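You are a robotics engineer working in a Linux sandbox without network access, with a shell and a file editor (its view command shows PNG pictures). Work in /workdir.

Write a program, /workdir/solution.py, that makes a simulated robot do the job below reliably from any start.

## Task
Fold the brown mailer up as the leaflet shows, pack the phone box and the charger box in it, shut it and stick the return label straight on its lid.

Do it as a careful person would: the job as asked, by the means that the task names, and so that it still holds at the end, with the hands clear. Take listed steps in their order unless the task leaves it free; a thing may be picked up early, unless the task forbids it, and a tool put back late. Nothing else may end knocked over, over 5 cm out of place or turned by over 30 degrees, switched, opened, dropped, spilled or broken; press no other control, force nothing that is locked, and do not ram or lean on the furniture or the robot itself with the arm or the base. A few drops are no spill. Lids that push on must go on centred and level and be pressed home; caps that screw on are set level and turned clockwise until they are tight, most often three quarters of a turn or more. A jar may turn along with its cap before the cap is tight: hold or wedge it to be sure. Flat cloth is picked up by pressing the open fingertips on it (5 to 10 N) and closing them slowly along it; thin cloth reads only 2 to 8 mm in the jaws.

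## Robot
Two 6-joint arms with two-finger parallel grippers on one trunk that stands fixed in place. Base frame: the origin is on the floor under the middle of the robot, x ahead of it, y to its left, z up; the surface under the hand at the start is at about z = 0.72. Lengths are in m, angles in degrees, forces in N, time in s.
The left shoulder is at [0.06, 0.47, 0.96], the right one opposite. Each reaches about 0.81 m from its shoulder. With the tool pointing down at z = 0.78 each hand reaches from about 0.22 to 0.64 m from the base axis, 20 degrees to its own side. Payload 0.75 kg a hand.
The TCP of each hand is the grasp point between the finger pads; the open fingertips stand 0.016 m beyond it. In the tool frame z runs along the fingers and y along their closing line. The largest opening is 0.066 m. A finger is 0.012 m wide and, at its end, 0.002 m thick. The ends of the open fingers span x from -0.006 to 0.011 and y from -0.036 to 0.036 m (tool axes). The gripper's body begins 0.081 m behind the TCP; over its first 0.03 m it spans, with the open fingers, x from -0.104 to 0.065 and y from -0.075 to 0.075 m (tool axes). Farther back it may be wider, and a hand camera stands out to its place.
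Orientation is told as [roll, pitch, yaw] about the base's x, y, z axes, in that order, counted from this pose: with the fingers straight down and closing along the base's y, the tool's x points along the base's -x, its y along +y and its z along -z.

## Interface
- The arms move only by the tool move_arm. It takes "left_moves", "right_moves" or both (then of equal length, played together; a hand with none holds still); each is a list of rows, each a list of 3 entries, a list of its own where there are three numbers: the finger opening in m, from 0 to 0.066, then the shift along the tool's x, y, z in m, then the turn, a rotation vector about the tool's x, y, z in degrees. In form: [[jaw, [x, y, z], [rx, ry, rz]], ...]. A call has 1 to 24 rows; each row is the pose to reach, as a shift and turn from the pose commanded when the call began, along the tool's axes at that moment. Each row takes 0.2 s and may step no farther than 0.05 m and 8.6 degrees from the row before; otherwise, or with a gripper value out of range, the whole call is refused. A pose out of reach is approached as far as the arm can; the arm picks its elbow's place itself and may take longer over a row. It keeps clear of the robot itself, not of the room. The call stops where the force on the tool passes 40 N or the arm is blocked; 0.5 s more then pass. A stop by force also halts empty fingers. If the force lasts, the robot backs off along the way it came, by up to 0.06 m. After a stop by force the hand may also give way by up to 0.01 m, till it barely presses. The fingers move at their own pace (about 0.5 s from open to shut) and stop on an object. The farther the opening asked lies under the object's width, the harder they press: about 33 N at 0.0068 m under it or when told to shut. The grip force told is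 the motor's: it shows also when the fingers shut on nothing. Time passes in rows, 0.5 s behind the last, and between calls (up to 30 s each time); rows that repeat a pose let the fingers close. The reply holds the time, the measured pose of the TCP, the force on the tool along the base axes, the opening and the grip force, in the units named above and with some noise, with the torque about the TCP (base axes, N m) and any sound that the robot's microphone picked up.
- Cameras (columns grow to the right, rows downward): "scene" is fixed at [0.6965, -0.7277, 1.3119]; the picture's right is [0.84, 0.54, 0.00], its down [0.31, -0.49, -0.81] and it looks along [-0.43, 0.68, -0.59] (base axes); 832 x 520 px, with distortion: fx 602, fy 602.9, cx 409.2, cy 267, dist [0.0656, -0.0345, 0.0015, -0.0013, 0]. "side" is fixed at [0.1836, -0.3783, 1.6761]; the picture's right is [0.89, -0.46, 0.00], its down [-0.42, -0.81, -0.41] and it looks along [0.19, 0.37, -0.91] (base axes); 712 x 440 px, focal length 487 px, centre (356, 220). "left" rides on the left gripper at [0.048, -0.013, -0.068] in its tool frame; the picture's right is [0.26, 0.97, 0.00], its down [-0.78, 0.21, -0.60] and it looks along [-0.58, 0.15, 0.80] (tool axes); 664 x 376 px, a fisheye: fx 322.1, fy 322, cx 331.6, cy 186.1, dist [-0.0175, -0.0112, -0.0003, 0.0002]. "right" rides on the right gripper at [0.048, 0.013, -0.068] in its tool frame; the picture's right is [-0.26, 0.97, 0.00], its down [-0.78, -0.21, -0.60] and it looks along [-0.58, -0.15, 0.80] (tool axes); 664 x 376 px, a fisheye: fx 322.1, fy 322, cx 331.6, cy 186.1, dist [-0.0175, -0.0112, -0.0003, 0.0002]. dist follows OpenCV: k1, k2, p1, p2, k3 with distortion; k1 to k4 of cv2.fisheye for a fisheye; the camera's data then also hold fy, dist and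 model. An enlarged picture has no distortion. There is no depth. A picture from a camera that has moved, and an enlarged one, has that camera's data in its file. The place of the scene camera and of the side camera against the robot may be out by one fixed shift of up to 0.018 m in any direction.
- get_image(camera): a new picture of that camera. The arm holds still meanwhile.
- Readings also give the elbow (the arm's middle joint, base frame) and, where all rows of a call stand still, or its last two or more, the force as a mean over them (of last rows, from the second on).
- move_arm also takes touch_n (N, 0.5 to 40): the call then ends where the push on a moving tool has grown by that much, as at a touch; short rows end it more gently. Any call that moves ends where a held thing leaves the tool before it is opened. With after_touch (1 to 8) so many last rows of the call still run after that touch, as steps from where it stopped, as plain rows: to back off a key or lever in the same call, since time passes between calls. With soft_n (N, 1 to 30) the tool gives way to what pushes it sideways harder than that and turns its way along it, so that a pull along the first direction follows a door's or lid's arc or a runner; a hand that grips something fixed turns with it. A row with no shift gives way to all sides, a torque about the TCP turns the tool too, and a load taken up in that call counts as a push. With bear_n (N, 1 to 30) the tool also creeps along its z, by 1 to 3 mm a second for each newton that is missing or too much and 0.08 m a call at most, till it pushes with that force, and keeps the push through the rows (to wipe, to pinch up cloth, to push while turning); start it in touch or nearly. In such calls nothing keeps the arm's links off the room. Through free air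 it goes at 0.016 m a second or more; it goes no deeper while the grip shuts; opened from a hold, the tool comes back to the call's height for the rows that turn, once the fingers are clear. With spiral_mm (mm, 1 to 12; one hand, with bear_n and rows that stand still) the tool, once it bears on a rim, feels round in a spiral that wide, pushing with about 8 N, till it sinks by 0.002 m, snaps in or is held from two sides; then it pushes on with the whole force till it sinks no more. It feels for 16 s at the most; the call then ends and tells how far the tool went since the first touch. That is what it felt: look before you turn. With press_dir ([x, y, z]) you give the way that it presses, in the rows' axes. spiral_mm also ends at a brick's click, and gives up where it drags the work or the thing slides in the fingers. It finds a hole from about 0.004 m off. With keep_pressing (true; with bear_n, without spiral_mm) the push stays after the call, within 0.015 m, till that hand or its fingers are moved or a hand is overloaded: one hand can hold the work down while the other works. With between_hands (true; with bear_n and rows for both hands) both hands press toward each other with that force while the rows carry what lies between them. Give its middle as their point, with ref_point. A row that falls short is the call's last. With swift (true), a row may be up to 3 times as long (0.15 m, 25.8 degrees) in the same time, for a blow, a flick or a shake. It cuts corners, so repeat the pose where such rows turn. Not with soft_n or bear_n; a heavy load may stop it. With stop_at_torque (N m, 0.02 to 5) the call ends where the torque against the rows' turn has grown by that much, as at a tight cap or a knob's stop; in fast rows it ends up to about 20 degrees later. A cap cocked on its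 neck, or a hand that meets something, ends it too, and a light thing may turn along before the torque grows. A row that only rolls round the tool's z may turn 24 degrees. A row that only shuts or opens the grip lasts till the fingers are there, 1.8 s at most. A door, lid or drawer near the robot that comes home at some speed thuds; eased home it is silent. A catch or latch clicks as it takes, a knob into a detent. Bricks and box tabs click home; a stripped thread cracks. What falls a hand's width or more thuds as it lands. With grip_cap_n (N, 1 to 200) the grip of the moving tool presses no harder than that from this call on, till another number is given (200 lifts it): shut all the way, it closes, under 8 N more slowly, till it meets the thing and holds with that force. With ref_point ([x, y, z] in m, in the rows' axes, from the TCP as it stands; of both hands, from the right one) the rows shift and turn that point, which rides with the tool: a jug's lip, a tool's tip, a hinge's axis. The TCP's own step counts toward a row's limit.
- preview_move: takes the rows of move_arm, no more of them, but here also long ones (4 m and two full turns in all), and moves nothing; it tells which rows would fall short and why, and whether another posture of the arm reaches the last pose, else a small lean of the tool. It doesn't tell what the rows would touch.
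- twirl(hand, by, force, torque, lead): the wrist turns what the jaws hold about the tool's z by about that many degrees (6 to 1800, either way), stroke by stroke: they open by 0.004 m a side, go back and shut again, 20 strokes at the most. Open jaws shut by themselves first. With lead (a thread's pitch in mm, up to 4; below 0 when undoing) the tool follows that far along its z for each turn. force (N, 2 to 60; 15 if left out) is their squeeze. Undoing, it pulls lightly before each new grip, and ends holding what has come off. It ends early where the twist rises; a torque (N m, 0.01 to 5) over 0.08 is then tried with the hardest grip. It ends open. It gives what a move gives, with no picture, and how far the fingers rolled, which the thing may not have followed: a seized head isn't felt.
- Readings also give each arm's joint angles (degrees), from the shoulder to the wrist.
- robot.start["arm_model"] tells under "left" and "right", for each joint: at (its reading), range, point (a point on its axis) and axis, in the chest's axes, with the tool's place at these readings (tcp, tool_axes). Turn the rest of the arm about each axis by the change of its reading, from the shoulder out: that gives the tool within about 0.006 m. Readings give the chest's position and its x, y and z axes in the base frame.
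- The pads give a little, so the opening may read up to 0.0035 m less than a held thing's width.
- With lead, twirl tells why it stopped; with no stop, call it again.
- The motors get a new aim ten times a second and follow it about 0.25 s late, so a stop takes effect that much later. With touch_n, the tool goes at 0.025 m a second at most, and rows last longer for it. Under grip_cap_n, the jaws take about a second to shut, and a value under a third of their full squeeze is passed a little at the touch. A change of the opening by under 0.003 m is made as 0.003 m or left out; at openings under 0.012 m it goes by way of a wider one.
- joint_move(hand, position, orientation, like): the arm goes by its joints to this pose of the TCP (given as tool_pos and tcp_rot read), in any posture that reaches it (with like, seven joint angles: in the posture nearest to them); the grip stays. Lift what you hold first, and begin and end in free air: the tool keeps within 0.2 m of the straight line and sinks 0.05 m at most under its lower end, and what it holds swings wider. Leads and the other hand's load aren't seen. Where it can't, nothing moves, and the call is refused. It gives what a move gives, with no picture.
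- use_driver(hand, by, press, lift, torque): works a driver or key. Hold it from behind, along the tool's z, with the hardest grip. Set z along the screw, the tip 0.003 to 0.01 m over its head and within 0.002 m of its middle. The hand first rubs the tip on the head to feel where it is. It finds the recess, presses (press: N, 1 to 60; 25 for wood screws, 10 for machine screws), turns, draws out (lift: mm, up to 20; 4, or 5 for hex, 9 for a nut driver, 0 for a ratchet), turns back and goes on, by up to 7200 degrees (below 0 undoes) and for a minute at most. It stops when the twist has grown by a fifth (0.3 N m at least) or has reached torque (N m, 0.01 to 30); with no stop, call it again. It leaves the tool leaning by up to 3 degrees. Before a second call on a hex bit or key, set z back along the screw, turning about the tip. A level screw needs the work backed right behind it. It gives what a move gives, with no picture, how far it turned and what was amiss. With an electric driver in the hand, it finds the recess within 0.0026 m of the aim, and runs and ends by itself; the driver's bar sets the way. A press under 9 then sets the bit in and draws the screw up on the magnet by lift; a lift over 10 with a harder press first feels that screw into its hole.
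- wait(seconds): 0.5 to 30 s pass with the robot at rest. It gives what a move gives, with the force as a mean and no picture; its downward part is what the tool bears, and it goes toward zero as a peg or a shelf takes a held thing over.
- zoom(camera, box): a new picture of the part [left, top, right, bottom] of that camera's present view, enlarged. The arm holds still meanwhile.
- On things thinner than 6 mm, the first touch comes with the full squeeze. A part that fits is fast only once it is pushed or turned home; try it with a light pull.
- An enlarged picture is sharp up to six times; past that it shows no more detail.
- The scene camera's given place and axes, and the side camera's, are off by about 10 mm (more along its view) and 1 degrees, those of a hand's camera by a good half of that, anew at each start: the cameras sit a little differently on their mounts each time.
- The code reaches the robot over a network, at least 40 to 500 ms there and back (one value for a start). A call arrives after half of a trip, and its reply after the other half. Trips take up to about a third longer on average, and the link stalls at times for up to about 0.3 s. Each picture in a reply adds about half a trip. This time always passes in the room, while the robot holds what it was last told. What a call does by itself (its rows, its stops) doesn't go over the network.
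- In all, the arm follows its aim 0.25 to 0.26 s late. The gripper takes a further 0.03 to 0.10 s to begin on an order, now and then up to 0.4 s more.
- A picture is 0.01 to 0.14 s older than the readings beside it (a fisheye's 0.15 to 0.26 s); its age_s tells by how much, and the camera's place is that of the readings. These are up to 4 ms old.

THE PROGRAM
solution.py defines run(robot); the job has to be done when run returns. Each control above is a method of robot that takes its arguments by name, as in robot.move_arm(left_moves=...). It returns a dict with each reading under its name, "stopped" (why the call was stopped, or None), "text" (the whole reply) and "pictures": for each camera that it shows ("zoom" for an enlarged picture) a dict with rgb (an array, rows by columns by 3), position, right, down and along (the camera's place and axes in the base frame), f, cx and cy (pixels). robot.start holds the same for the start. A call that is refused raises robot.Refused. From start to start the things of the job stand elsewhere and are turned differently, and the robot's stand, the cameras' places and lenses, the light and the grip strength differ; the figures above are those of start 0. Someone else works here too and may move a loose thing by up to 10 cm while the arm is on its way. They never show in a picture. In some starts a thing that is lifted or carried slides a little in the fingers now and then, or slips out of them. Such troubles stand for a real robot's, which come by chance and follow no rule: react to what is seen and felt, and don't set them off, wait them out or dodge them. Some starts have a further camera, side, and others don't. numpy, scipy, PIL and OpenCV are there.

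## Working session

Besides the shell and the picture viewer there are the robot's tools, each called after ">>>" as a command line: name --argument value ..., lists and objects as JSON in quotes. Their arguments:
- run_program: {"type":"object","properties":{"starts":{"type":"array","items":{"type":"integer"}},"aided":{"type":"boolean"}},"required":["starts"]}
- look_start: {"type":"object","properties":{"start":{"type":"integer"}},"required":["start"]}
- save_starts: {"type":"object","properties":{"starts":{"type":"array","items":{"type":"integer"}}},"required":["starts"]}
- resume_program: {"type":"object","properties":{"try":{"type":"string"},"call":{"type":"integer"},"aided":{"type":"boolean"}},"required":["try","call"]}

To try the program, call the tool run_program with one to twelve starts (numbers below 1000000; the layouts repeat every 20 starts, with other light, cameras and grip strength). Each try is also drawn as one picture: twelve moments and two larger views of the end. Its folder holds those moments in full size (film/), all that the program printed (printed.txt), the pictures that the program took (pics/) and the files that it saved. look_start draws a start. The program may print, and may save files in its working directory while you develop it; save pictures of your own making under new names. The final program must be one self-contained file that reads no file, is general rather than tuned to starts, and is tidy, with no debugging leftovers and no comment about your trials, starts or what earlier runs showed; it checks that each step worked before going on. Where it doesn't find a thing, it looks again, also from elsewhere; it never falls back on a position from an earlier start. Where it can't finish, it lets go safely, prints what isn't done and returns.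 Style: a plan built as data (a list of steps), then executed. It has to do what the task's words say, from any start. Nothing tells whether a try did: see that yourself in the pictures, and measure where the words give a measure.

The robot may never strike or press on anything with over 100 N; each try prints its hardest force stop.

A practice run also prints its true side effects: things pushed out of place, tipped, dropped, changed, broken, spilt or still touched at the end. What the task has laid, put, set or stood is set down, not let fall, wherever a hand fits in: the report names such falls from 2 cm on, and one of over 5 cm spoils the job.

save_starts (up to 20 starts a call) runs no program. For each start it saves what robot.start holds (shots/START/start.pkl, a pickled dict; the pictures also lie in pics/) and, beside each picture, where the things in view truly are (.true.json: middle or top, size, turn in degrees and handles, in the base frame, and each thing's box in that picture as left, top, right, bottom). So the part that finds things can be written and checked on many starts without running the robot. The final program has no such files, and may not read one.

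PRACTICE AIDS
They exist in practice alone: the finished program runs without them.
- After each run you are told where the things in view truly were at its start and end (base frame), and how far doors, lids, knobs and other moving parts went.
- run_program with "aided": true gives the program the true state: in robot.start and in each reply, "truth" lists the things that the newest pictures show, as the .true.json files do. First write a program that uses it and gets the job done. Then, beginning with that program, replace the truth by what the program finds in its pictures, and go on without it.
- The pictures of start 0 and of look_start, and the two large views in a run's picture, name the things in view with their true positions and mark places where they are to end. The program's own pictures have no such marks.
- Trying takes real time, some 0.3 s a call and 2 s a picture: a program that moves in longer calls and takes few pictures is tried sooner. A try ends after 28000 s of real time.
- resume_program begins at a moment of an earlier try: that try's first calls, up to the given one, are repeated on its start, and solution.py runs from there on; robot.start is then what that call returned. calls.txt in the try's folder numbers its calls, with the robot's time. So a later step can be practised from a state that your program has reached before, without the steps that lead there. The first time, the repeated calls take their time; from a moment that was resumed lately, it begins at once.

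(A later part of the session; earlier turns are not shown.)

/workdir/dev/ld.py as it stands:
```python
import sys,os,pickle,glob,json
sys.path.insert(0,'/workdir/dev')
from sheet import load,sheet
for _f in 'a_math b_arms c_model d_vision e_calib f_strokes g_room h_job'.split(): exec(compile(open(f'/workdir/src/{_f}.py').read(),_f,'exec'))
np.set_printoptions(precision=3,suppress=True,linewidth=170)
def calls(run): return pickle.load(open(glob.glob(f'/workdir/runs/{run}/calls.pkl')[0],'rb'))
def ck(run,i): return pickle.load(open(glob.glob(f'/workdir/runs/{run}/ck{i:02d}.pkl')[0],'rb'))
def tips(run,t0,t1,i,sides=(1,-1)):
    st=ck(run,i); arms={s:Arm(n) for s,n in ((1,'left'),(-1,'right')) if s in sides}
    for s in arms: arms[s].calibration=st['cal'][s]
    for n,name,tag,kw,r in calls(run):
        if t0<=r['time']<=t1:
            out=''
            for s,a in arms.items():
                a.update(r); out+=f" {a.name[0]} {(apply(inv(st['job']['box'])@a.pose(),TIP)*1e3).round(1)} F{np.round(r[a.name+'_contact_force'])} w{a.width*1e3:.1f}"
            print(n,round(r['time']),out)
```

```bash
cd /workdir; cat src/a_math.py; cat src/mk.sh src/final.sh dev/fk.sh
```

```text
"""Fold the brown mailer, pack both boxes in it, shut it and stick the return label on.

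The job is a list of steps (PLAN). A step is carried out by strokes, which are lists of hand
moves in the mailer's frame, and is checked with the hand cameras before the next one begins.
Lengths are in metres in the base frame and in millimetres in the mailer's frame, where u runs
from the front wall to the lid, v to the left and z up.
"""
import re
from collections import namedtuple
from itertools import product

import cv2
import numpy as np
from scipy.optimize import least_squares
from scipy.spatial import cKDTree

TABLE = 0.72
SIDES = {'left': 1, 'right': -1}
UP = np.array([0., 0., 1.])
DOWN = np.diag([-1., 1., -1.])              # the tool pointing down, closing along y
TIP = np.array([0.0025, 0., 0.016])         # the fingertips in the tool frame
norm, rad, deg = np.linalg.norm, np.radians, np.degrees


class Trouble(Exception):
    """Something went wrong that another attempt may mend."""


# ---------------------------------------------------------------- geometry

def unit(v):
    return np.asarray(v, float) / norm(v)


def rot(vector):
    """The rotation matrix of a rotation vector."""
    return cv2.Rodrigues(np.asarray(vector, float))[0]


def rotvec(R):
    """The rotation vector of a rotation matrix."""
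    w = np.array([R[2, 1] - R[1, 2], R[0, 2] - R[2, 0], R[1, 0] - R[0, 1]]) / 2
    s, c = norm(w), (np.trace(R) - 1) / 2
    if s < 1e-6 and c < 0:
        return cv2.Rodrigues(np.ascontiguousarray(R))[0].ravel()
    return w * (np.arctan2(s, c) / s if s > 1e-9 else 1)


def rx(a):
    c, s = np.cos(a), np.sin(a)
    return np.array([[1, 0, 0], [0, c, -s], [0, s, c]])


def ry(a):
    c, s = np.cos(a), np.sin(a)
    return np.array([[c, 0, s], [0, 1, 0], [-s, 0, c]])


def rz(a):
    c, s = np.cos(a), np.sin(a)
    return np.array([[c, -s, 0], [s, c, 0], [0, 0, 1]])


def pose(p, R=np.eye(3)):
    T = np.eye(4)
    T[:3, :3], T[:3, 3] = R, p
    return T


def inv(T):
    return pose(-T[:3, :3].T @ T[:3, 3], T[:3, :3].T)


def apply(T, points):
    return np.asarray(points) @ T[:3, :3].T + T[:3, 3]


def twist(x):
    return pose(x[:3], rot(x[3:6]))


def blend(A, B, t):
    """The pose a share t of the way from A to B."""
    turn = rotvec(A[:3, :3].T @ B[:3, :3])
    return pose(A[:3, 3] + t * (B[:3, 3] - A[:3, 3]), A[:3, :3] @ rot(t * turn))


def apart(A, B):
    """Distance and angle (degrees) between two poses."""
    return norm(A[:3, 3] - B[:3, 3]), deg(norm(rotvec(A[:3, :3].T @ B[:3, :3])))


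def planar(x, y, yaw, z=TABLE):
    return pose([x, y, z], rz(yaw))


def xy_yaw(T):
    return np.array([T[0, 3], T[1, 3], np.arctan2(T[1, 0] - T[0, 1], T[0, 0] + T[1, 1])])


def askew(A, B):
    """The angle (degrees) by which one oblong lies turned from another."""
    return (deg(xy_yaw(inv(B) @ A)[2]) + 90) % 180 - 90


def at_tip(p, R, offset=TIP):
    """The tool pose that puts the fingertips at p."""
    return pose(np.asarray(p) - R @ offset, R)


def lean(u=0, v=0, spin=0):
    """A hand leaning toward +v, then toward +u. At spin 0 it closes along v, camera toward -u."""
    return ry(rad(u)) @ rx(-rad(v)) @ rz(rad(spin)) @ DOWN


def tool(wrist, closing):
    """A hand whose wrist lies in one direction and whose fingers close along the other."""
    z = -unit(wrist)
    y = unit(closing - z * (z @ closing))
    return np.c_[np.cross(y, z), y, z]


# ---------------------------------------------------------------- arm kinematics

LIMITS = rad([[-175, 175], [-104, 70], [2, 178], [-175, 175], [-105, 126], [-175, 175]])
UPPER_ARM, FOREARM, WRIST = np.array([0.0596, 0, 0.3]), 0.3, 0.1997
STIFFNESS = np.array([60., 245., 220., 12., 37., 12.])      # N m per radian
FRICTION = rad([0.25, 0.67, 0.45, 0.15, 0.12, 0.3])         # how far each joint trails its aim


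def shoulder(side):
    return np.array([0.06, 0.47 * side, 0.96])


def links(side, q):
    """The tool pose, and a point and the axis of each joint."""
    S, R1 = shoulder(side), rz(-side * q[0])
    R2 = R1 @ ry(q[1])
    R3 = R2 @ ry(q[2])
    R4 = R3 @ rz(-side * q[3])
    R = R4 @ ry(q[4]) @ rz(-side * q[5])
    elbow = S + R2 @ UPPER_ARM
    wrist = elbow + R3[:, 2] * FOREARM
    axes = [-side * UP, R1[:, 1], R1[:, 1], -side * R3[:, 2], R4[:, 1], -side * R[:, 2]]
    points = [S, S, elbow, wrist, wrist, wrist]
    return pose(wrist + R[:, 2] * WRIST, R), np.array(points), np.array(axes)


def fk(side, q):
    return links(side, q)[0]


def jacobian(side, q, offset):
    """How a point of the tool moves with each joint."""
    T, points, axes = links(side, q)
    return np.cross(axes, apply(T, offset) - points).T


def gravity(side, q):
    """The torque of the arm's weight on each joint."""
    T, P, A = links(side, q)
    centres = np.array([(P[1] + P[2]) / 2, (P[2] + P[4]) / 2, apply(T, [0, 0, -0.11])])
    mass = np.array([[1, 1, 1]] * 2 + [[0, 1, 1]] + [[0, 0, 1]] * 3) * [0.8, 0.9, 0.9]
    arm = centres[None] - P[:, None]
    return -9.81 * (mass * (arm[..., 1] * A[:, :1] - arm[..., 0] * A[:, 1:2])).sum(1)


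def sag(side, q):
    """How far each joint gives way to the arm's weight."""
    return rad([0, 0.14, 0.14, 0, 0.1, 0]) * gravity(side, q)


def postures(side, T):
    """Joint angles for a pose, with the wrist bent the usual way and flipped."""
    d = T[:3, 3] - T[:3, 2] * WRIST - shoulder(side)
    azimuth, upper = np.arctan2(d[1], d[0]), norm(UPPER_ARM)
    crook = np.arctan2(UPPER_ARM[0], UPPER_ARM[2])
    bend = np.arccos(np.clip((d @ d - upper ** 2 - FOREARM ** 2) / (2 * upper * FOREARM), -1, 1))
    lift = (np.arctan2(np.hypot(d[0], d[1]), d[2]) - crook
            - np.arctan2(FOREARM * np.sin(bend), upper + FOREARM * np.cos(bend)))
    M = (rz(azimuth) @ ry(lift + bend + crook)).T @ T[:3, :3]
    return [np.array([-side * azimuth, lift, bend + crook,
                      -side * np.arctan2(s * M[1, 2], s * M[0, 2]),
                      s * np.arccos(np.clip(M[2, 2], -1, 1)),
                      -side * np.arctan2(s * M[2, 1], -s * M[2, 0])]) for s in (1, -1)]


def ik(side, T, near):
    """The joint angles for a pose that lie nearest to the given ones."""
    both = postures(side, T)
    for q in both:
        q[[3, 5]] += 2 * np.pi * np.round((near - q)[[3, 5]] / (2 * np.pi))
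    return min(both, key=lambda q: norm(q - near))


def leeway(q):
    """Degrees left before a joint's limit, the stretched elbow or the straight wrist."""
    gaps = deg(np.minimum(q - LIMITS[:, 0], LIMITS[:, 1] - q)) + [0, 0, 0, 7, 0, 5]
    return min(gaps.min(), deg(q[2]) - 22, deg(abs(q[4])) - 5)


#!/bin/bash
# usage: mk.sh "N0=0;RESUME=None;LAST=99;TRIES=2" [extra files]
cd /workdir/src; cfg="$1"; shift; (cat a_math.py b_arms.py c_model.py d_vision.py e_calib.py f_strokes.py g_room.py h_job.py; echo "N0=0;RESUME=None;LAST=99;TRIES=2;$cfg"; cat z_aided.py "$@") > ../solution.py; python3 -m py_compile ../solution.py
#!/bin/bash
cd /workdir/src; cat a_math.py b_arms.py c_model.py d_vision.py e_calib.py f_strokes.py g_room.py h_job.py | sed -e :a -e '/^\n*$/{$d;N;ba' -e '}' > ../solution.py; python3 -m py_compile ../solution.py
#!/bin/bash
cd /workdir; python3 dev/fake.py "range(0,20,2)" "$@" > /tmp/f0.txt 2>&1 &  python3 dev/fake.py "range(1,20,2)" "$@" > /tmp/f1.txt 2>&1; wait
cat /tmp/f0.txt /tmp/f1.txt | sort -n
```

```bash
cd /workdir; cat src/b_arms.py; cat src/z_aided.py
```

```text
# ---------------------------------------------------------------- cameras

def camera_pose(camera):
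    u, _, v = np.linalg.svd(np.array([camera['right'], camera['down'], camera['along']]).T)
    return pose(camera['position'], u @ v)


def project(camera, T, points):
    """Pixels of base-frame points, with the camera at pose T."""
    d, k = (np.asarray(points) - T[:3, 3]) @ T[:3, :3], camera.get('dist')
    if camera.get('model') == 'fisheye':
        r = np.hypot(d[..., 0], d[..., 1]) + 1e-12
        t = np.minimum(np.arctan2(r, d[..., 2]), 1.6)
        gain = t * np.polyval([*k[3::-1], 1], t * t) / r
        x, y = d[..., 0] * gain, d[..., 1] * gain
    else:
        x, y = (d[..., i] / np.maximum(d[..., 2], 1e-4) for i in (0, 1))
        if k is not None:
            r2 = np.minimum(x * x + y * y, 1.5)
            gain = np.polyval([k[4], k[1], k[0], 1], r2)
            x, y = (x * gain + 2 * k[2] * x * y + k[3] * (r2 + 2 * x * x),
                    y * gain + k[2] * (r2 + 2 * y * y) + 2 * k[3] * x * y)
    return np.stack([x * camera['f'] + camera['cx'], y * camera.get('fy', camera['f']) + camera['cy']], -1)


def sample(image, pixels):
    x, y = (np.float32(pixels[..., i]) for i in (0, 1))
    return cv2.remap(image, x, y, cv2.INTER_LINEAR, borderMode=cv2.BORDER_REPLICATE)


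# ---------------------------------------------------------------- driving the arms

Aim = namedtuple('Aim', 'pose jaw push')
Row = namedtuple('Row', 'command aim q')
RAISED = rad([20, -15, 125])                # shoulder and elbow angles at which the wrist can turn any way


class Arm:
    """One arm: its readings, its calibration and what it was last told."""

    def __init__(self, name):
        self.name, self.side = name, SIDES[name]
        self.calibration = np.zeros(21)     # camera mount, joint offsets, give under weight, shoulder mount
        self.trailing, self.trim, self.rise, self.contact = np.zeros(6), np.zeros(6), 0, TIP
        self.read = self.q = self.width = self.grip = self.row = None

    def update(self, reply):
        roll, pitch, yaw = rad(reply[self.name + '_tcp_rot'])
        self.read = pose(reply[self.name + '_tool_pos'], rz(yaw) @ ry(pitch) @ rx(roll) @ DOWN)
        self.q = rad(reply[self.name + '_joint angles'])[[0, 1, 3, 4, 5, 6]]
        self.width, self.grip = reply[self.name + '_gripper_width'], reply[self.name + '_grasp_force']

    def error(self, q, calibration=None):
        """What takes a pose as read to the true pose."""
        c = self.calibration if calibration is None else calibration
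        offsets, mount = c[6:12].copy(), pose(shoulder(self.side))
        offsets[[1, 2, 4]] += c[12:15] * gravity(self.side, q)[[1, 2, 4]]
        return mount @ twist(c[15:]) @ inv(mount) @ fk(self.side, q + offsets) @ inv(fk(self.side, q))

    def pose(self):
        """The true pose of the tool."""
        return self.error(self.q) @ self.read

    def miss(self):
        """From the fingertips to where they are meant to be."""
        return apply(self.row.aim.pose, self.contact) - apply(self.pose(), self.contact)

    def relax(self):
        self.trim, self.rise = np.zeros(6), 0

    def nudge(self):
        """Lean each joint's command a little harder against its friction, toward the aim."""
        miss = self.row.q - ik(self.side, self.read, self.q)
        miss = np.clip(miss, -0.015, 0.015) * (np.abs(miss) > rad(0.06))
        trailing = np.where(miss * self.trailing < 0, 0.5 * np.sign(miss), self.trailing) + 0.9 * miss / FRICTION
        self.trailing = np.clip(trailing, -1, 1)
        self.trim = self.trim + (trailing - self.trailing) * FRICTION

    def stay(self, jaw):
        """Take the command to be the one that keeps the arm where it is."""
        borne = fk(self.side, self.q - 0.8 * sag(self.side, self.q)) @ inv(fk(self.side, self.q))
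        self.row = Row(borne @ self.read, Aim(self.pose(), jaw, np.zeros(3)), self.q)

    def solve(self, T, near):
        """Joint angles for a true pose. At a limit of the wrist, the fingertips still get there."""
        q = ik(self.side, T, near)
        for _ in range(2):
            target = inv(self.error(q)) @ T
            q = ik(self.side, target, q)
        allowed = np.clip(q, LIMITS[:, 0] + 0.02, LIMITS[:, 1] - 0.02)
        if np.abs(allowed - q)[3:].max() > rad(15) or q[1] > LIMITS[1, 1] + rad(6) or q[2] < rad(12):
            raise Trouble(f'a pose is out of the {self.name} arm\'s reach')
        if (allowed != q)[3:].any():
            q[3:] = allowed[3:]
            for _ in range(3):
                miss = apply(target, self.contact) - apply(fk(self.side, q), self.contact)
                q[:3] += np.linalg.solve(jacobian(self.side, q, self.contact)[:, :3], miss)
        return q

    def plan(self, aim, before):
        """The row for an aim, allowing for the joints' sag, friction and give."""
        q = self.solve(aim.pose, before)
        self.trailing = np.clip(self.trailing + (q - before) / rad(0.15), -1, 1)
        give = jacobian(self.side, q, self.contact).T @ aim.push / STIFFNESS
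        return Row(fk(self.side, q - sag(self.side, q) + FRICTION * self.trailing + self.trim + give), aim, q)


def between(a, b, t):
    return Aim(blend(a.pose, b.pose, t), a.jaw + t * (b.jaw - a.jaw), a.push + t * (b.push - a.push))


class Driver:
    """Moves the arms through true poses."""

    def __init__(self, robot):
        self.robot, self.clicks = robot, 0
        self.arms = {side: Arm(name) for name, side in SIDES.items()}
        self.take(robot.wait(seconds=0.5))
        for arm in self.arms.values():
            arm.stay(arm.width)

    def take(self, reply):
        for arm in self.arms.values():
            arm.update(reply)
        self.clicks += str(reply.get('heard')).count('click')
        return reply

    def move(self, ways, step=30, turn=7, hold=0, **options):
        """Lead each arm through its list of aims, by at most step mm and turn degrees a row."""
        rows = {arm: [arm.row] for arm in ways}
        for aims in zip(*ways.values()):
            legs = [(arm, rows[arm][-1].aim, aim) for arm, aim in zip(ways, aims)]
            count = int(np.ceil(max(max(*np.divide(apart(a.pose, b.pose), (step / 1e3, turn)),
                                        norm(b.push - a.push) / 4, 1) for _, a, b in legs) - 1e-6))
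            for arm, a, b in legs:
                for t in np.arange(1, count + 1) / count:
                    rows[arm].append(arm.plan(between(a, b, t), rows[arm][-1].q))
        queue = list(zip(*rows.values()))[1:]
        self.play(list(ways), queue + queue[-1:] * hold, options)

    def play(self, arms, queue, options):
        """Play rows in as many calls as they need."""
        for _ in range(len(queue) + 4):
            queue = self.send(arms, queue, options)
            if not queue:
                return
        raise Trouble('an arm is kept from its way')

    def send(self, arms, queue, options):
        """Play one call's worth of rows and return those that are left.

        The rows go on after a grip has slid off, or after a jolt to the hand that holds the work down.
        """
        i, last = 0, [arm.row for arm in arms]
        while i < min(len(queue), 24):
            if any(max(np.divide(apart(a.command, b.command), (0.049, 8.4))) > 1 for a, b in zip(last, queue[i])):
                queue.insert(i, [b._replace(command=blend(a.command, b.command, 0.5)) for a, b in zip(last, queue[i])])
            else:
                i, last = i + 1, queue[i]
        moves = {}
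        for k, arm in enumerate(arms):
            steps = [(rows[k].aim.jaw, inv(arm.row.command) @ rows[k].command) for rows in queue[:i]]
            moves[arm.name + '_moves'] = [[float(np.clip(jaw, 0, 0.066)), T[:3, 3].tolist(),
                                           deg(rotvec(T[:3, :3])).tolist()] for jaw, T in steps]
        reply = self.take(self.robot.move_arm(**moves, **options))
        stopped = str(reply['stopped'] or '')
        short = re.findall(r'(\w+) hand out of reach.*?row (\d+).*?short by ([\d.]+)', reply['text'])
        i = min(map(int, [i, *re.findall(r'row (\d+)', stopped)[:1], *(row for _, row, _ in short)]))
        for arm, row in zip(arms, queue[i - 1]):
            arm.row = row
            for _, _, distance in (entry for entry in short if entry[0] == arm.name):
                arm.stay(row.aim.jaw)
                if float(distance) > 0.03:
                    raise Trouble(f'the {arm.name} arm falls short')
        if not stopped:
            return queue[i:]
        holders = [(arm, arm.row.aim) for arm in self.arms.values() if arm not in arms and arm.row.aim.push.any()]
        self.halt()
        for arm, aim in holders:
            self.move({arm: [aim._replace(push=0.85 * aim.push)]})
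        if 'held thing' in stopped or any(arm.name in stopped for arm, _ in holders):
            return queue[i - 1:]
        raise Trouble(stopped)

    def halt(self):
        """After a stop both arms stand where they are."""
        for arm in self.arms.values():
            arm.stay(arm.row.aim.jaw)

    @staticmethod
    def attempt(action, *arguments, **options):
        """Tell whether an action ran to its end."""
        try:
            action(*arguments, **options)
        except Trouble:
            return False
        return True

    def settle(self, arms):
        """Trim the commands until the fingertips are where they are meant to be, or are plainly blocked."""
        misses = []
        for _ in range(6):
            off = [arm for arm in arms if norm(arm.miss()) > 0.0012]
            misses.append(max(norm(arm.miss()) for arm in arms))
            if not off or len(misses) > 2 and min(misses[-3:]) > max(0.003, 0.8 * misses[-3]):
                return
            for arm in off:
                arm.nudge()
            self.move({arm: [arm.row.aim] for arm in off}, hold=1)

    def swing(self, arm, aim, flip=False):
        """Go to an aim by the joints, with the wrist bent the usual way or flipped; if need be, by a detour."""
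        arm.relax()
        if abs(aim.jaw - arm.row.aim.jaw) > 0.002:
            self.move({arm: [arm.row.aim._replace(jaw=aim.jaw)]})
        if self.by_joints(arm, aim, flip):
            return
        aside = pose([0, 0.08 * arm.side, 0.07])
        self.move({arm: [arm.row.aim._replace(pose=aside @ arm.row.aim.pose)]})
        near = aim._replace(pose=aside @ aim.pose)
        if not self.by_joints(arm, near, flip):
            self.detour(arm, near, flip)
        self.move({arm: [aim]})

    def detour(self, arm, aim, flip):
        """Go to an aim by way of a raised posture, in which the wrist is rolled and then bent over."""
        start, goal = arm.q, arm.solve(aim.pose, postures(arm.side, aim.pose)[flip])
        raised = [np.r_[RAISED, rolled[3], rad(31) * np.sign(bent[4]), rolled[5]]
                  for rolled, bent in ((start, start), (goal, start), (goal, goal))]
        path = [q for a, b in zip([start] + raised, raised + [goal])
                for q in np.linspace(a, b, int(np.abs(b - a).max() / rad(7)) + 2)[1:]]
        rows = [Row(fk(arm.side, q), aim._replace(pose=arm.error(q) @ fk(arm.side, q)), q) for q in path]
        self.play([arm], [[row] for row in rows], {})

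    def by_joints(self, arm, aim, flip):
        """Try one joint move to an aim, and tell whether it got there."""
        row = arm.plan(aim, postures(arm.side, aim.pose)[flip])
        trailing, M = np.sign(row.q - arm.q), row.command[:3, :3] @ DOWN
        angles = [np.arctan2(M[2, 1], M[2, 2]), -np.arcsin(M[2, 0]), np.arctan2(M[1, 0], M[0, 0])]
        try:
            reply = self.take(self.robot.joint_move(
                hand=arm.name, position=row.command[:3, 3].tolist(), orientation=deg(angles).tolist(),
                like=np.insert(deg(row.q), 2, 0).tolist()))
        except self.robot.Refused:
            return False
        arm.row, arm.trailing = row, trailing
        if reply['stopped']:
            self.halt()
            if 'held thing' not in reply['stopped']:
                raise Trouble(reply['stopped'])
        return not reply['stopped']

    def wait(self, seconds):
        self.take(self.robot.wait(seconds=seconds))

    def photos(self, *arms):
        """Views of these hands' cameras, once the arms have come to rest."""
        self.wait(0.6)
        return [View(self.robot.get_image(camera=arm.name)['pictures'][arm.name], arm) for arm in arms]

    # The verbs of a stroke.

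    def perform(self, stroke, side, frame, goal=None):
        """Play a stroke in a frame. A tow takes that frame to the goal."""
        for who, verb, ways, options in stroke:
            arms = [self.arms[w * side] for w in who]
            if verb == 'tow':
                frame = self.tow(arms, frame, goal, **options)
            else:
                getattr(self, 'do_' + verb)(arms, frame, *ways, **options)

    @staticmethod
    def aim(arm, frame, way):
        arm.contact = way.offset(arm.side)
        push = frame[:3, :3] @ np.multiply(way.push, (1, arm.side, 1))
        return Aim(pose(arm.rise * UP) @ frame @ way.pose(arm.side), way.grip / 1e3, push)

    def tow(self, arms, start, goal, squeeze=0, drag=0, slip=0, **options):
        """Carry the hands along with a frame, pressing toward each other or against a drag. Returns where it ends."""
        ways, rest = {}, {}
        shifts = [blend(start, goal, t) @ inv(start) for t in np.linspace(0, 1 + slip, 7)]
        for arm, other in zip(arms, arms[::-1]):
            aim, tip = arm.row.aim, apply(arm.row.aim.pose, TIP)
            gap, travel = (apply(other.row.aim.pose, TIP) - tip) * (1, 1, 0), apply(shifts[1], tip) - tip
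            push = aim.push + squeeze * gap / (norm(gap) + 1e-9) + drag * travel / (norm(travel) + 0.001)
            ways[arm] = [Aim(D @ aim.pose, aim.jaw, D[:3, :3] @ push) for D in shifts]
            rest[arm] = [ways[arm][-1]._replace(push=aim.push)]
        self.move(ways, hold=1, **options)
        self.move(rest, hold=1)
        return shifts[-1] @ start

    def do_go(self, arms, frame, *ways, **options):
        self.move({arm: [self.aim(arm, frame, way) for way in ways] for arm in arms}, **options)

    def do_turn(self, arms, frame, way, flip):
        for arm in arms:
            self.swing(arm, self.aim(arm, frame, way), flip)

    def do_settle(self, arms, _):
        self.settle(arms)

    def do_relax(self, arms, _):
        for arm in arms:
            arm.relax()

    def do_ground(self, arms, _):
        """Count heights from the surface that the fingertips now bear on."""
        for arm in arms:
            arm.rise = np.clip(arm.rise - arm.miss()[2], -0.004, 0.004)

    def do_dwell(self, _, __, seconds):
        self.wait(seconds)

    def do_feel(self, arms, _, least, most):
        """Check the width (mm) of what the fingers hold."""
        for arm in arms:
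            if not least <= arm.width * 1e3 <= most:
                raise Trouble(f'the {arm.name} hand does not hold what it should')

    def do_arrive(self, arms, _, within):
        """Check that the fingertips have got to their aim."""
        for arm in arms:
            if norm(arm.miss()) * 1e3 > within:
                raise Trouble(f'something is in the {arm.name} hand\'s way')

    def do_if(self, arms, frame, test, then):
        if test(self, arms[0]):
            self.perform(then, arms[0].side, frame)

    def do_pinch(self, arms, frame, first, *ways):
        """Close gently on an edge, and follow the waypoints with the opening that was felt."""
        self.do_go(arms, frame, first.but(grip=first.jaw - 5, push=first.push), hold=3, grip_cap_n=7)
        extra = np.clip(arms[0].width * 1e3 - first.jaw, -5, 5)
        ways = [way.but(jaw=way.jaw + extra, grip=way.jaw + extra - 5, push=way.push) for way in ways]
        self.do_go(arms, frame, *ways, turn=8, hold=1)
        self.do_go(arms, frame, ways[-1].but((0, 0, 2)), hold=1)


# ---- development harness (logging only)
import pickle, glob, time, traceback, builtins
np.set_printoptions(precision=3,suppress=True,linewidth=170)
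_trace=open('trace.txt','w')
def print(*a):
    line=' '.join(map(str,a)); _trace.write(line+'\n'); _trace.flush()
    if globals().get('LOUD') or line.startswith(('FAILED','DONE','real','ERROR','While','The label')): builtins.print(line[:200])
SHORT={'front wall':'front','back wall':'back','lid':'lid','tuck flap':'tuck'}
for w,s,g in(('left','L',1),('right','R',-1)):
    for a,k in(('front ear','front_ear'),('back ear','back_ear'),('lid wing','wing'),('outer wall','outer'),('wall top','top'),('inner wall','inner')): SHORT[w+' '+a]=k+s
class Spy:
    def __init__(s,robot): s.r=robot; s.Refused=robot.Refused; s.start=robot.start; s.truth={}; s.now={}; s.n=0; s.t=0; s.log=[]; s.calls=[]; s.seen(robot.start); s.told={}; s.tag=''
    def seen(s,r):
        s.t=r.get('time',s.t); now={SHORT.get(t['name'].replace('brown mailer ',''),t['name']):t for t in r.get('truth',[])}; s.now.update(now); s.truth.update(now)
        odd=[l for l in r['text'].split('\n') if l.startswith(('stopped','heard')) or 'short' in l and 'joints allow' not in l]
        if odd: print('   !',round(s.t),re.sub(r'\(the readings.*|; the commanded.*|stopped in |the force on the tool passed its limit|, approached as far as the arm can','',' '.join(odd))[:130])
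    def __getattr__(s,name):
        def call(**kw):
            s.n+=1
            try: r=getattr(s.r,name)(**kw)
            except s.Refused as e: print('   refused',name,str(e)[:200]); raise
            s.seen(r)
            if 'left_tool_pos' in r: s.last=r; s.calls.append((s.n,name,s.tag,kw,{k:v for k,v in r.items() if k not in('pictures','truth')}))
            return r
        return call
    def angles(s): return {k:v['now'] for k,v in s.now.items() if k in PANELS}
def wrap(owner,name):
    def deco(f):
        old=owner[name] if isinstance(owner,dict) else getattr(owner,name); new=lambda *a,**k:f(old,*a,**k)
        owner.__setitem__(name,new) if isinstance(owner,dict) else setattr(owner,name,new)
    return deco
@wrap(Driver,'photos')
def _(old,self,*arms):
    s=self.robot; s.now={}; V=old(self,*arms)
    for v in V: s.log.append(dict(c=v.camera,side=v.arm.side,q=v.q,cal=v.arm.calibration,T=v.pose(),width=v.arm.width,tag=s.tag,truth=dict(s.truth),now=list(s.now),t=s.t,hand=v.arm.pose(),other=self.arms[-v.arm.side].pose()))
    return V
_m=[0]
@wrap(Tracker,'misfit')
def _(old,self,x): _m[0]=old(self,x); return _m[0]
@wrap(Tracker,'search')
def _(old,self,x): print(f'    search (misfit {_m[0]:.3f})'); return old(self,x)
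@wrap(Job,'look')
def _(old,self,**ex):
    s=self.robot; before=dict(box=self.box,angles=dict(self.angles),expected=ex,locked=set(self.locked))
    try: return old(self,**ex)
    finally:
        for e in s.log[-2:]: e.update(look=True,before=before,box=self.box,angles=dict(self.angles))
        D=inv(before['box'])@self.box; A={k:v for k,v in self.angles.items() if abs(v-s.told.get(k,0))>3.5}; s.told.update(A); T=s.angles()
        print(f'  {s.t:.0f}s #{len(s.log)-2}',' '.join(f'{k}={v:.0f}' for k,v in A.items()),'| moved',(D[:2,3]*1e3).round().astype(int),int(deg(xy_yaw(D)[2]).round()),f'm{_m[0]*100:.1f}'*int(_m[0]>0.005),*[f'{k}!{T[k]:.0f}' for k in T if abs(T[k]-self.angles[k])>7])
@wrap(Planner,'best')
def _(old,self,sweeps,*a):
    c=old(self,sweeps,*a); _,k,place,tow=c; w=sweeps[k]
    print(f'  plan {c.cost:.0f} opt{k} {place[:2]} {deg(place[2]):.0f} tow={tow} gap {w.clearance(place[None],self.things)[0]:.0f} margin {w.margins(place[None],self.bounds).min():.0f} lee {w.leeway(place,self.arms):.0f} things {len(self.things)}'); return c
@wrap(Job,'slide')
def _(old,self,name,shift):
    p=self.things[name].pose[:2,3]; print('    slide',name,p,shift[:2]); old(self,name,shift); print('    slid, off by',((self.things[name].pose[:2,3]-p-shift[:2])*1e3).round())
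@wrap(Job,'sight_label')
def _(old,self,hold): r=old(self,hold); print('    hold',np.round(hold,1),np.round(r,1)); return r
@wrap(globals(),'calibrate')
def _(old,*a): r=old(*a); print('  misses',(r[1]*1e3).round(1)); return r
@wrap(globals(),'find_blank')
def _(old,*a): r=old(*a); print('  blank',xy_yaw(r[0]),f'{r[1]:.2f}'); return r
@wrap(globals(),'best_spot')
def _(old,views,name,z,middle,radius):
    r=old(views,name,z,middle,radius)
    if radius<0.2 and r[1] is not None: print(f'    in box: {name} {r[0]:.2f}',((r[1][:2,3]-middle)*1e3).round(),deg(xy_yaw(r[1])[2]).round(1))
    return r
@wrap(Job,'note')
def _(old,self,name,T):
    if name not in self.things or apart(T,self.things[name].pose)[0]>0.012: print('    seen',name,T[:2,3],deg(xy_yaw(T)[2]).round())
    old(self,name,T)
@wrap(Job,'sight_box')
def _(old,self,name,g): g=old(self,name,g); print('    grasp',round(g.cost),g.R[:,2].round(2),g.put.jaw); return g
@wrap(Job,'label_skew')
def _(old,self,v): r=old(self,v); print('    skew',r); return r
@wrap(Job,'back_off')
def _(old,self,*a,**k):
    tb=sys.exc_info()[2]
    if tb: print('    at',[(f.name,f.lineno) for f in traceback.extract_tb(tb)][1:4],f'call {self.robot.n} t {self.robot.t:.0f} #{len(self.robot.log)}'); self.drive.photos(*self.arms.values())
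    return old(self,*a,**k)
import sys
_settles=[]
@wrap(Driver,'settle')
def _(old,self,arms):
    n=self.robot.n; a=[norm(x.miss())*1e3 for x in arms]; old(self,arms); b=[norm(x.miss())*1e3 for x in arms]; _settles.append((self.robot.n-n,max(a),max(b)))
    if max(b)>2.5: print(f'    settle {self.robot.t:.0f}s',np.round(a,1),np.round(b,1))
@wrap(Driver,'do_ground')
def _(old,self,arms,f):
    old(self,arms,f)
    if abs(arms[0].rise)>0.0025: print(f'    ground {self.robot.t:.0f}s {arms[0].name} {arms[0].rise*1e3:.1f}')
def checkpoint(job,i):
    s=job.robot; st=dict(i=i,cal={k:a.calibration for k,a in job.arms.items()},rows={k:tuple([a.row.command,tuple(a.row.aim),a.row.q,a.trailing,a.trim]) for k,a in job.arms.items()},things={k:tuple(t) for k,t in job.things.items()},told=s.told,
        job={k:(tuple(v) if k in('bounds','hold') and v else v) for k,v in vars(job).items() if k not in('robot','drive','arms','things')},t=s.t,n=s.n)
    pickle.dump(st,open(f'ck{i:02d}.pkl','wb'))
def restore(job,path):
    st=pickle.load(open(path,'rb')); s=job.robot; vars(job).update(st['job']); s.told=st['told']; job.things={k:Thing(*t) for k,t in st['things'].items()}
    for k,a in job.arms.items(): a.calibration=st['cal'][k]; c,aim,q,a.trailing,a.trim=st['rows'][k]; a.row=Row(c,Aim(*aim),q)
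    if job.bounds: job.bounds=Bounds(*(tuple(job.bounds)+(0.215,))[:3])
    s.n+=st['n']; return st['i']
def run(robot):
    s=Spy(robot); job=Job(s); first=0; t0=time.time()
    try:
        if RESUME and robot.start["time"]>5: first=restore(job,min((f'/workdir/runs/{r}/ck{i:02d}.pkl' for r,i in RESUME),key=lambda p:abs(pickle.load(open(p,'rb'))['t']-robot.start['time'])))
        if first and "PREP" in globals(): first=PREP(job) or first
        for i,step in list(enumerate(PLAN))[first:(LAST if first else globals().get("LAST0",99))+1]:
            checkpoint(job,i); print(f'{i} {step.title} @{s.n}'); s.tag=step.title
            if not job.carry_out(step._replace(tries=min(step.tries,TRIES))): print('FAILED',step.title); job.back_off(); break
        else: checkpoint(job,min(LAST+1,len(PLAN))); print('DONE @',s.n)
    except Exception as e: print('ERROR',repr(e),[(f.name,f.lineno) for f in traceback.extract_tb(e.__traceback__)])
    print('settles',np.mean(_settles+[(0,0,0)],0).round(1)); print('real',round(time.time()-t0)); pickle.dump(s.log,open('log.pkl','wb')); pickle.dump(s.calls,open('calls.pkl','wb'))

TRACE=globals().get('TRACE')
if TRACE:
    _go=Driver.do_go; _last={}
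    def traced(self,arms,frame,*ways,**o):
        s=self.robot; mode=TRACE(s,arms,ways,o)
        if not mode: return _go(self,arms,frame,*ways,**o)
        for k,w in enumerate(ways):
            try: _go(self,arms,frame,w,**{**o,'hold':o.get('hold',0) if k==len(ways)-1 else 0})
            finally:
                if mode>1: self.photos(*[arms[0],self.arms[-arms[0].side]][:mode-1])
                A={k:v for k,v in s.angles().items() if abs(v-_last.setdefault(k,v))>1.5}; _last.update(A); out=''
                for a in arms:
                    tip=apply(inv(frame)@a.pose(),w.offset(a.side))*1e3*[1,a.side,1]; F=frame[:3,:3].T@s.last[a.name+'_contact_force']*[1,a.side,1]
                    out+=f' {a.name[0]} d{(tip-w.p).round().astype(int)} F{F.round().astype(int)} w{a.width*1e3:.1f}/{a.grip:.0f}'
                print(f'#{len(s.log)-1} {w.p.round().astype(int)}{out}',' '.join(f'{k}={v:.1f}' for k,v in A.items()))
    Driver.do_go=traced
```

```bash
cd /workdir; cp dev/solution_107.py solution.py; tail -40 runs/117_start258/trace.txt; cat dev/ed.py; cat dev/fake.py | head -80
```

```text
   ! 1490 left hand out of reach: row 1 (row 1: the arm can't take that pose from this posture; short by 0.005 m and 6.0 degrees)
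While trying to fold the wings in: an arm is kept from its way
    at [('fold_wings', 2094), ('work', 1854), ('perform', 471)] call 891 t 1490 #95
  1513s #97  | moved [ 2 -2] 0  wingL!69
  plan 28 opt0 [0.449 0.045] -10 tow=None gap 99 margin 42 lee 3 things 2
   ! 1544 left hand out of reach: row 5 (row 5: the arm can't take that pose from this posture; short by 0.01 m and 6.0 degrees)
   ! 1545 left hand out of reach: row 1 (row 1: the arm can't take that pose from this posture; short by 0.004 m and 6.0 degrees)
   ! 1546 left hand out of reach: row 1 (row 1: the arm can't take that pose from this posture; short by 0.004 m and 6.0 degrees)
   ! 1546 left hand out of reach: row 1 (row 1: the arm can't take that pose from this posture; short by 0.004 m and 6.0 degrees)
   ! 1547 left hand out of reach: row 1 (row 1: the arm can't take that pose from this posture; short by 0.004 m and 6.0 degrees)
   ! 1548 left hand out of reach: row 1 (row 1: the arm can't take that pose from this posture; short by 0.004 m and 6.0 degrees)
   ! 1549 left hand out of reach: row 1 (row 1: the arm can't take that pose from this posture; short by 0.004 m and 6.0 degrees)
   ! 1550 left hand out of reach: row 1 (row 1: the arm can't take that pose from this posture; short by 0.004 m and 6.0 degrees)
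   ! 1551 left hand out of reach: row 1 (row 1: the arm can't take that pose from this posture; short by 0.005 m and 6.0 degrees)
   ! 1551 left hand out of reach: row 1 (row 1: the arm can't take that pose from this posture; short by 0.004 m and 6.0 degrees)
   ! 1552 left hand out of reach: row 1 (row 1: the arm can't take that pose from this posture; short by 0.005 m and 6.0 degrees)
   ! 1553 left hand out of reach: row 1 (row 1: the arm can't take that pose from this posture; short by 0.005 m and 6.0 degrees)
   ! 1554 left hand out of reach: row 1 (row 1: the arm can't take that pose from this posture; short by 0.004 m and 6.0 degrees)
   ! 1555 left hand out of reach: row 1 (row 1: the arm can't take that pose from this posture; short by 0.004 m and 6.0 degrees)
   ! 1556 left hand out of reach: row 1 (row 1: the arm can't take that pose from this posture; short by 0.004 m and 6.0 degrees)
   ! 1556 left hand out of reach: row 1 (row 1: the arm can't take that pose from this posture; short by 0.004 m and 6.0 degrees)
   ! 1557 left hand out of reach: row 1 (row 1: the arm can't take that pose from this posture; short by 0.004 m and 6.0 degrees)
   ! 1558 left hand out of reach: row 1 (row 1: the arm can't take that pose from this posture; short by 0.004 m and 6.0 degrees)
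   ! 1559 left hand out of reach: row 1 (row 1: the arm can't take that pose from this posture; short by 0.004 m and 6.0 degrees)
   ! 1560 left hand out of reach: row 1 (row 1: the arm can't take that pose from this posture; short by 0.004 m and 6.0 degrees)
   ! 1561 left hand out of reach: row 1 (row 1: the arm can't take that pose from this posture; short by 0.004 m and 6.0 degrees)
   ! 1562 left hand out of reach: row 1 (row 1: the arm can't take that pose from this posture; short by 0.004 m and 6.0 degrees)
   ! 1562 left hand out of reach: row 1 (row 1: the arm can't take that pose from this posture; short by 0.005 m and 6.0 degrees)
   ! 1563 left hand out of reach: row 1 (row 1: the arm can't take that pose from this posture; short by 0.004 m and 6.0 degrees)
   ! 1564 left hand out of reach: row 1 (row 1: the arm can't take that pose from this posture; short by 0.004 m and 6.0 degrees)
While trying to fold the wings in: an arm is kept from its way
    at [('fold_wings', 2094), ('work', 1854), ('perform', 471)] call 945 t 1564 #99
  1587s #101  | moved [ 2 -1] 0  wingL!69
  plan 31 opt0 [0.41 0.  ] 0 tow=0 gap 99 margin 10 lee 7 things 2
While trying to fold the wings in: the left hand does not hold what it should
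    at [('fold_wings', 2089), ('make_room', 1823), ('perform', 471)] call 971 t 1602 #103
  1620s #107 lid=20 wingL=58 wingR=54 | moved [ 14 -45] 1 
FAILED fold the wings in
settles [1.6 1.8 1.1]
real 1182
def sub(f,a,b,n=1):
    f='/workdir/src/'+f; s=open(f).read(); assert s.count(a)>=1,(f,a); open(f,'w').write(s.replace(a,b) if n==0 else s.replace(a,b,n))
def cut(f,a,b,new):
    f='/workdir/src/'+f; s=open(f).read(); i=s.index(a); j=s.index(b,i) if b else len(s); open(f,'w').write(s[:i]+new+s[j:])
"a perfect robot with a scripted mailer, to catch plain bugs and to see the plans"
import sys,os,json,glob,time,traceback
exec(open('/workdir/dev/ld.py').read())
class Refused(Exception): pass
class Fake:
    Refused=Refused
    def __init__(s): s.q={n:postures(g,pose([0.38,0.17*g,0.96],DOWN))[0] for n,g in SIDES.items()}; s.T={n:fk(g,s.q[n]) for n,g in SIDES.items()}; s.w={n:0.066 for n in SIDES}; s.t=0; s.held=0.003; s.start=s.wait(0)
    def wait(s,seconds):
        s.t+=seconds; r=dict(time=s.t,text='',stopped=None)
        for n,g in SIDES.items():
            q=s.q[n]+sag(g,s.q[n]); T=fk(g,q); M=T[:3,:3]@DOWN
            r.update({n+'_tool_pos':T[:3,3],n+'_tcp_rot':deg([np.arctan2(M[2,1],M[2,2]),-np.arcsin(M[2,0]),np.arctan2(M[1,0],M[0,0])]),n+'_joint angles':np.insert(deg(q),2,0),n+'_gripper_width':s.w[n] or s.held,n+'_grasp_force':0})
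        return r
    def move_arm(s,**kw):
        for n,g in SIDES.items():
            rows=kw.get(n+'_moves'); T0=s.T[n]
            for j,p,r in rows or[]:
                T=T0@pose(p,rot(rad(r))); d,a=apart(T,s.T[n]); assert d<0.05 and a<8.6 and len(rows)<=24
                s.T[n]=T; s.q[n]=ik(g,T,s.q[n]); s.w[n]=j; k=len(rows)
        return s.wait(0.2*k+0.8)
    def joint_move(s,hand,position,orientation,like):
        a=rad(orientation); s.T[hand]=pose(position,rz(a[2])@ry(a[1])@rx(a[0])@DOWN); s.q[hand]=ik(SIDES[hand],s.T[hand],rad(like)[[0,1,3,4,5,6]]); return s.wait(3)
def layout(s):
    d={}
    for f in glob.glob(f'/workdir/shots/{s}/pics/*.true.json'):
        for t in json.load(open(f))['things']: d[t['name']]=t
    th={n:planar(*d[k]['centre'][:2],rad(d[k]['yaw']+(90 if n=='label' else 0)),TABLE+SIZES[n][2]) for n,k in(('phone','phone box'),('charger','charger box'),('label','return label'))}
    return json.load(open('/workdir/poses.json'))[str(s)],th
EFFECT=[{},{},dict(front=88),dict(back=88),dict(innerL=14),dict(innerR=14),dict(front_earR=90,back_earR=90),dict(front_earL=90,back_earL=90),dict(outerL=48),dict(outerL=90,topL=90,innerL=90),dict(outerR=48),dict(outerR=90,topR=90,innerR=90),{},{},dict(lid=66,wingL=88,wingR=88),dict(lid=48,tuck=59),dict(lid=74,tuck=99),dict(lid=91,tuck=88),{}]
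_best=Planner.best
def best(self,sweeps,tows,now,*a):
    r=_best(self,sweeps,tows,now,*a); _,k,place,tow=r; w=sweeps[k]; cost=self.cost(w,place,a[0])
    if len(self.things)<len(job.things): return r
    if tow is not None: c=self.tow(tows,now,place)[0]; out.append(f'T{tow}'+f'!{c:.0f}'*int(c>10))
    else: out.append(f'[{cost:.0f} o{k} {place[0]*1e3:.0f},{place[1]*1e3:.0f},{deg(place[2]):.0f} g{w.clearance(place[None],self.things)[0]:.0f} m{w.margins(place[None],self.bounds)[0].min():.0f}{"PFRL"[w.margins(place[None],self.bounds)[0].argmin()]} l{w.leeway(place,self.arms):.0f}]' if cost>LIM else '')
    return r
Planner.best=best; LIM=int(sys.argv[2]) if len(sys.argv)>2 else 30; LAST=int(sys.argv[3]) if len(sys.argv)>3 else 99
Job.look=lambda self,**k:[self.lookout(g) for g in(1,-1)]; Job.find=lambda self,n:0; Job.sight_box=lambda s,n,g:g; Job.sight_label=lambda s,h:h
Driver.do_feel=Driver.do_arrive=Driver.settle=Driver.do_ground=Driver.do_if=lambda *a,**k:0
def flip(a,b):
    st=[0]
    def f(*_): st[0]^=1; return a if st[0] else b
    return f
Job.is_packed=flip(False,True); _sk=[None,0,0]; Job.label_skew=lambda *a:_sk.append(_sk.pop(0)) or _sk[-1]
def work(self,stroke,side,**ex):
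    self.drive.perform(stroke,side,self.box); self.look(); self.angles.update(ex)
Job.work=work
_sl=Job.slide
def slide(self,n,d):
    out.append(f'S{n[0]}({d[0]*1e3:.0f},{d[1]*1e3:.0f})'); _sl(self,n,d)
Job.slide=slide
for L in eval(sys.argv[1]):
    f=Fake(); job=Job(f); p,th=layout(L); job.box=planar(*p); out=[]; t0=time.time()
    for n,T in th.items(): job.note(n,T)
    job.find_things()
    for i,step in list(enumerate(PLAN))[2:LAST+1]:
        out.append(f' {i}:')
        try: step.act(job,*step.arguments)
        except Trouble as e: out.append(f'TROUBLE {e} {[(x.name,x.lineno) for x in traceback.extract_tb(e.__traceback__)][1:3]}')
        job.angles.update(EFFECT[i])
    print(f'{L:2d} cpu {time.time()-t0:.0f}',re.sub(r' \d+:(T\d+)*(?= |$)','',''.join(out)),'| tows',''.join(out).count('T'),flush=True)
```

```bash
cd /workdir; cat runs/117_start227/trace.txt | sed -n 1,200p | cut -c1-200; cat dev/w10.py
```

```text
0 find the mailer @1
  blank [ 0.354  0.064 -0.262] 0.77
  misses [0.6 0.2 0.2 0.6 0.3 0.1 0.4 0.1 0.6 0.4 0.3 1.5 0.2 0.5 0.2 0.2]
  misses [0.6 0.2 0.1 0.6 0.3 0.2 0.4 0.1 0.6 0.4 0.3 1.5 0.2 0.5 0.2 0.2]
    seen phone [0.57  0.297] 69.0
    seen charger [0.315 0.315] 125.0
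  89s #18  | moved [0 0] 0 
1 find the boxes and the label @61
    seen label [ 0.479 -0.249] 19.0
2 raise the front wall @66
  plan 29 opt0 [0.335 0.04 ] 0 tow=0 gap 22 margin 7 lee 15 things 4
  145s #21  | moved [  0 -10] 4 
  plan 14 opt1 [0.335 0.031] 4 tow=None gap 19 margin 9 lee 16 things 4
  170s #23 front_earR=14 | moved [1 2] -1 
  271s #25 front=87 front_earL=-8 front_earR=0 | moved [-2  1] -1 
3 raise the back wall @148
  plan 21 opt0 [0.334 0.034] 2 tow=None gap 12 margin 11 lee 10 things 4
  304s #27 back_earL=16 | moved [ 3 -6] 1 
   ! 336 row 5 (left hand): the held thing left the tool
  405s #29 back=85 back_earL=0 | moved [-5  2] 1 
4 loosen the left side @204
  plan 28 opt0 [0.355 0.03 ] -4 tow=0 gap 22 margin 42 lee 24 things 4
  436s #31 back=81 | moved [-4 -1] 0 
  plan 2 opt0 [0.351 0.03 ] -4 tow=None gap 22 margin 38 lee 24 things 4
  461s #33 innerL=11 | moved [ 3 -2] 1 
5 loosen the right side @240
  plan 10 opt0 [0.354 0.028] -3 tow=None gap 38 margin 22 lee 17 things 4
  486s #35 innerR=14 | moved [2 2] -1 
6 fold the right ears in @255
  plan 76 opt1 [ 0.375 -0.03 ] -24 tow=0 gap 19 margin 9 lee 12 things 4
  plan 56 opt0 [0.34 0.13] 12 tow=0 gap 22 margin 6 lee 7 things 3
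  plan 76 opt1 [ 0.375 -0.03 ] -24 tow=0 gap 19 margin 9 lee 12 things 3
  523s #37  | moved [-4  1] 0 
  plan 43 opt1 [ 0.372 -0.027] -24 tow=None gap 22 margin 6 lee 12 things 4
  571s #39 back_earR=63 | moved [3 5] 4 
  plan 27 opt0 [ 0.355 -0.03 ] 0 tow=0 gap 32 margin 19 lee 22 things 4
  603s #41  | moved [-4  3] 0 
  plan 1 opt0 [ 0.352 -0.027] 0 tow=None gap 38 margin 21 lee 21 things 4
  648s #43 front_earR=91 | moved [ 0 -2] 0 
  plan 40 opt0 [ 0.36 -0.04] -20 tow=0 gap 18 margin 7 lee 16 things 4
  679s #45  | moved [-4  2] 0 
  plan 13 opt0 [ 0.357 -0.036] -20 tow=None gap 22 margin 4 lee 13 things 4
  725s #47 back=65 front_earR=86 back_earR=88 | moved [ 2 -2] 0 
7 fold the left ears in @394
  plan 15 opt0 [ 0.359 -0.039] -20 tow=None gap 48 margin 8 lee 6 things 4
  776s #49 back=85 back_earL=81 | moved [1 1] 0 
  plan 13 opt0 [ 0.36  -0.038] -20 tow=None gap 62 margin 9 lee 7 things 4
  824s #51 front_earL=88 | moved [1 1] -1 
8 lift the left side @446
  plan 13 opt0 [ 0.361 -0.038] -21 tow=None gap 57 margin 10 lee 7 things 4
  873s #53  | moved [0 1] 0 
  plan 13 opt0 [ 0.362 -0.038] -21 tow=None gap 56 margin 10 lee 7 things 4
  929s #55 back=79 outerL=44 | moved [1 1] 0 
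9 roll the left side over @505
  plan 13 opt0 [ 0.363 -0.037] -21 tow=None gap 72 margin 11 lee 7 things 4
  1034s #57 back=83 outerL=54 topL=19 innerL=88 | moved [1 3] 0  topL!39 innerL!71
While trying to roll the left side over: the inner wall has not stayed down
    at [('roll_side', 1998)] call 544 t 1034 #59
  1046s #61  | moved [0 0] 0  topL!39 innerL!71
  plan 14 opt0 [ 0.365 -0.035] -21 tow=None gap 78 margin 13 lee 6 things 4
  1131s #63 front_earL=84 | moved [0 4] 0  topL!39 innerL!72
While trying to roll the left side over: the inner wall has not stayed down
    at [('roll_side', 1998)] call 590 t 1131 #65
  1142s #67  | moved [0 0] 0  topL!39 innerL!72
  plan 14 opt0 [ 0.366 -0.031] -21 tow=None gap 73 margin 17 lee 6 things 4
   ! 1171 row 3 (left hand): the held thing left the tool
  1229s #69  | moved [-2  0] 0  topL!38 innerL!72
While trying to roll the left side over: the inner wall has not stayed down
    at [('roll_side', 1998)] call 637 t 1229 #71
  1238s #73  | moved [0 0] 0  topL!38 innerL!72
  plan 13 opt0 [ 0.364 -0.03 ] -21 tow=None gap 73 margin 18 lee 6 things 4
  1333s #75  | moved [1 2] 0  topL!39 innerL!72
While trying to roll the left side over: the inner wall has not stayed down
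    at [('roll_side', 1998)] call 688 t 1333 #77
  1343s #79  | moved [0 0] 0  topL!39 innerL!72
  plan 14 opt0 [ 0.365 -0.029] -21 tow=None gap 74 margin 20 lee 6 things 4
  1432s #81  | moved [-1  2] 0  topL!39 innerL!72
While trying to roll the left side over: the inner wall has not stayed down
    at [('roll_side', 1998)] call 734 t 1432 #83
  1443s #85  | moved [0 0] 0  topL!39 innerL!72
FAILED roll the left side over
settles [1.9 1.9 0.8]
real 1022
exec(open('/workdir/dev/ld.py').read())
for run in sorted(os.listdir('/workdir/runs')):
    if not run.startswith(tuple(sys.argv[1:])): continue
    line=run[4:].replace('start','')
    for i,side in ((9,1),(11,-1)):
        try: st=ck(run,i); nx=ck(run,i+1) if os.path.exists(f'/workdir/runs/{run}/ck{i+1:02d}.pkl') else {'t':1e9}
        except IndexError: continue
        L=load(run); a=Arm('left' if side>0 else 'right'); a.calibration=st['cal'][side]; draws=[]; out=''
        for n,name,tg,kw,r in calls(run):
            if not st['t']<=r['time']<=nx['t']: continue
            a.update(r); looks=[e for e in L if e.get('look') and e['t']<r['time']]; box=looks[-1]['box'] if looks else st['job']['box']
            tip=apply(inv(box)@a.pose(),TIP)*1e3*[1,side,1]; F=box[:3,:3].T@r[a.name+'_contact_force']*[1,side,1]
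            if name=='wait' and kw['seconds']==10: out+=f" v{tip[1]:.1f} z{tip[2]:.1f} F({F[1]:.0f},{F[2]:.0f}) w{a.width*1e3:.0f}"
            if name=='wait' and kw['seconds']==1: out+=f" seat z{tip[2]:.1f} F{F[2]:.0f}"
            if name=='move_arm' and kw.get('grip_cap_n') in(13,19,25) and len(kw.get(a.name+'_moves',[]))>=9: draws.append(f"{F[2]:.0f}"+'*'*('click' in str(r.get('heard'))))
        line+=f" | {'LR'[side<0]}{out} d[{' '.join(draws[:4])}]"
    print(line)
```

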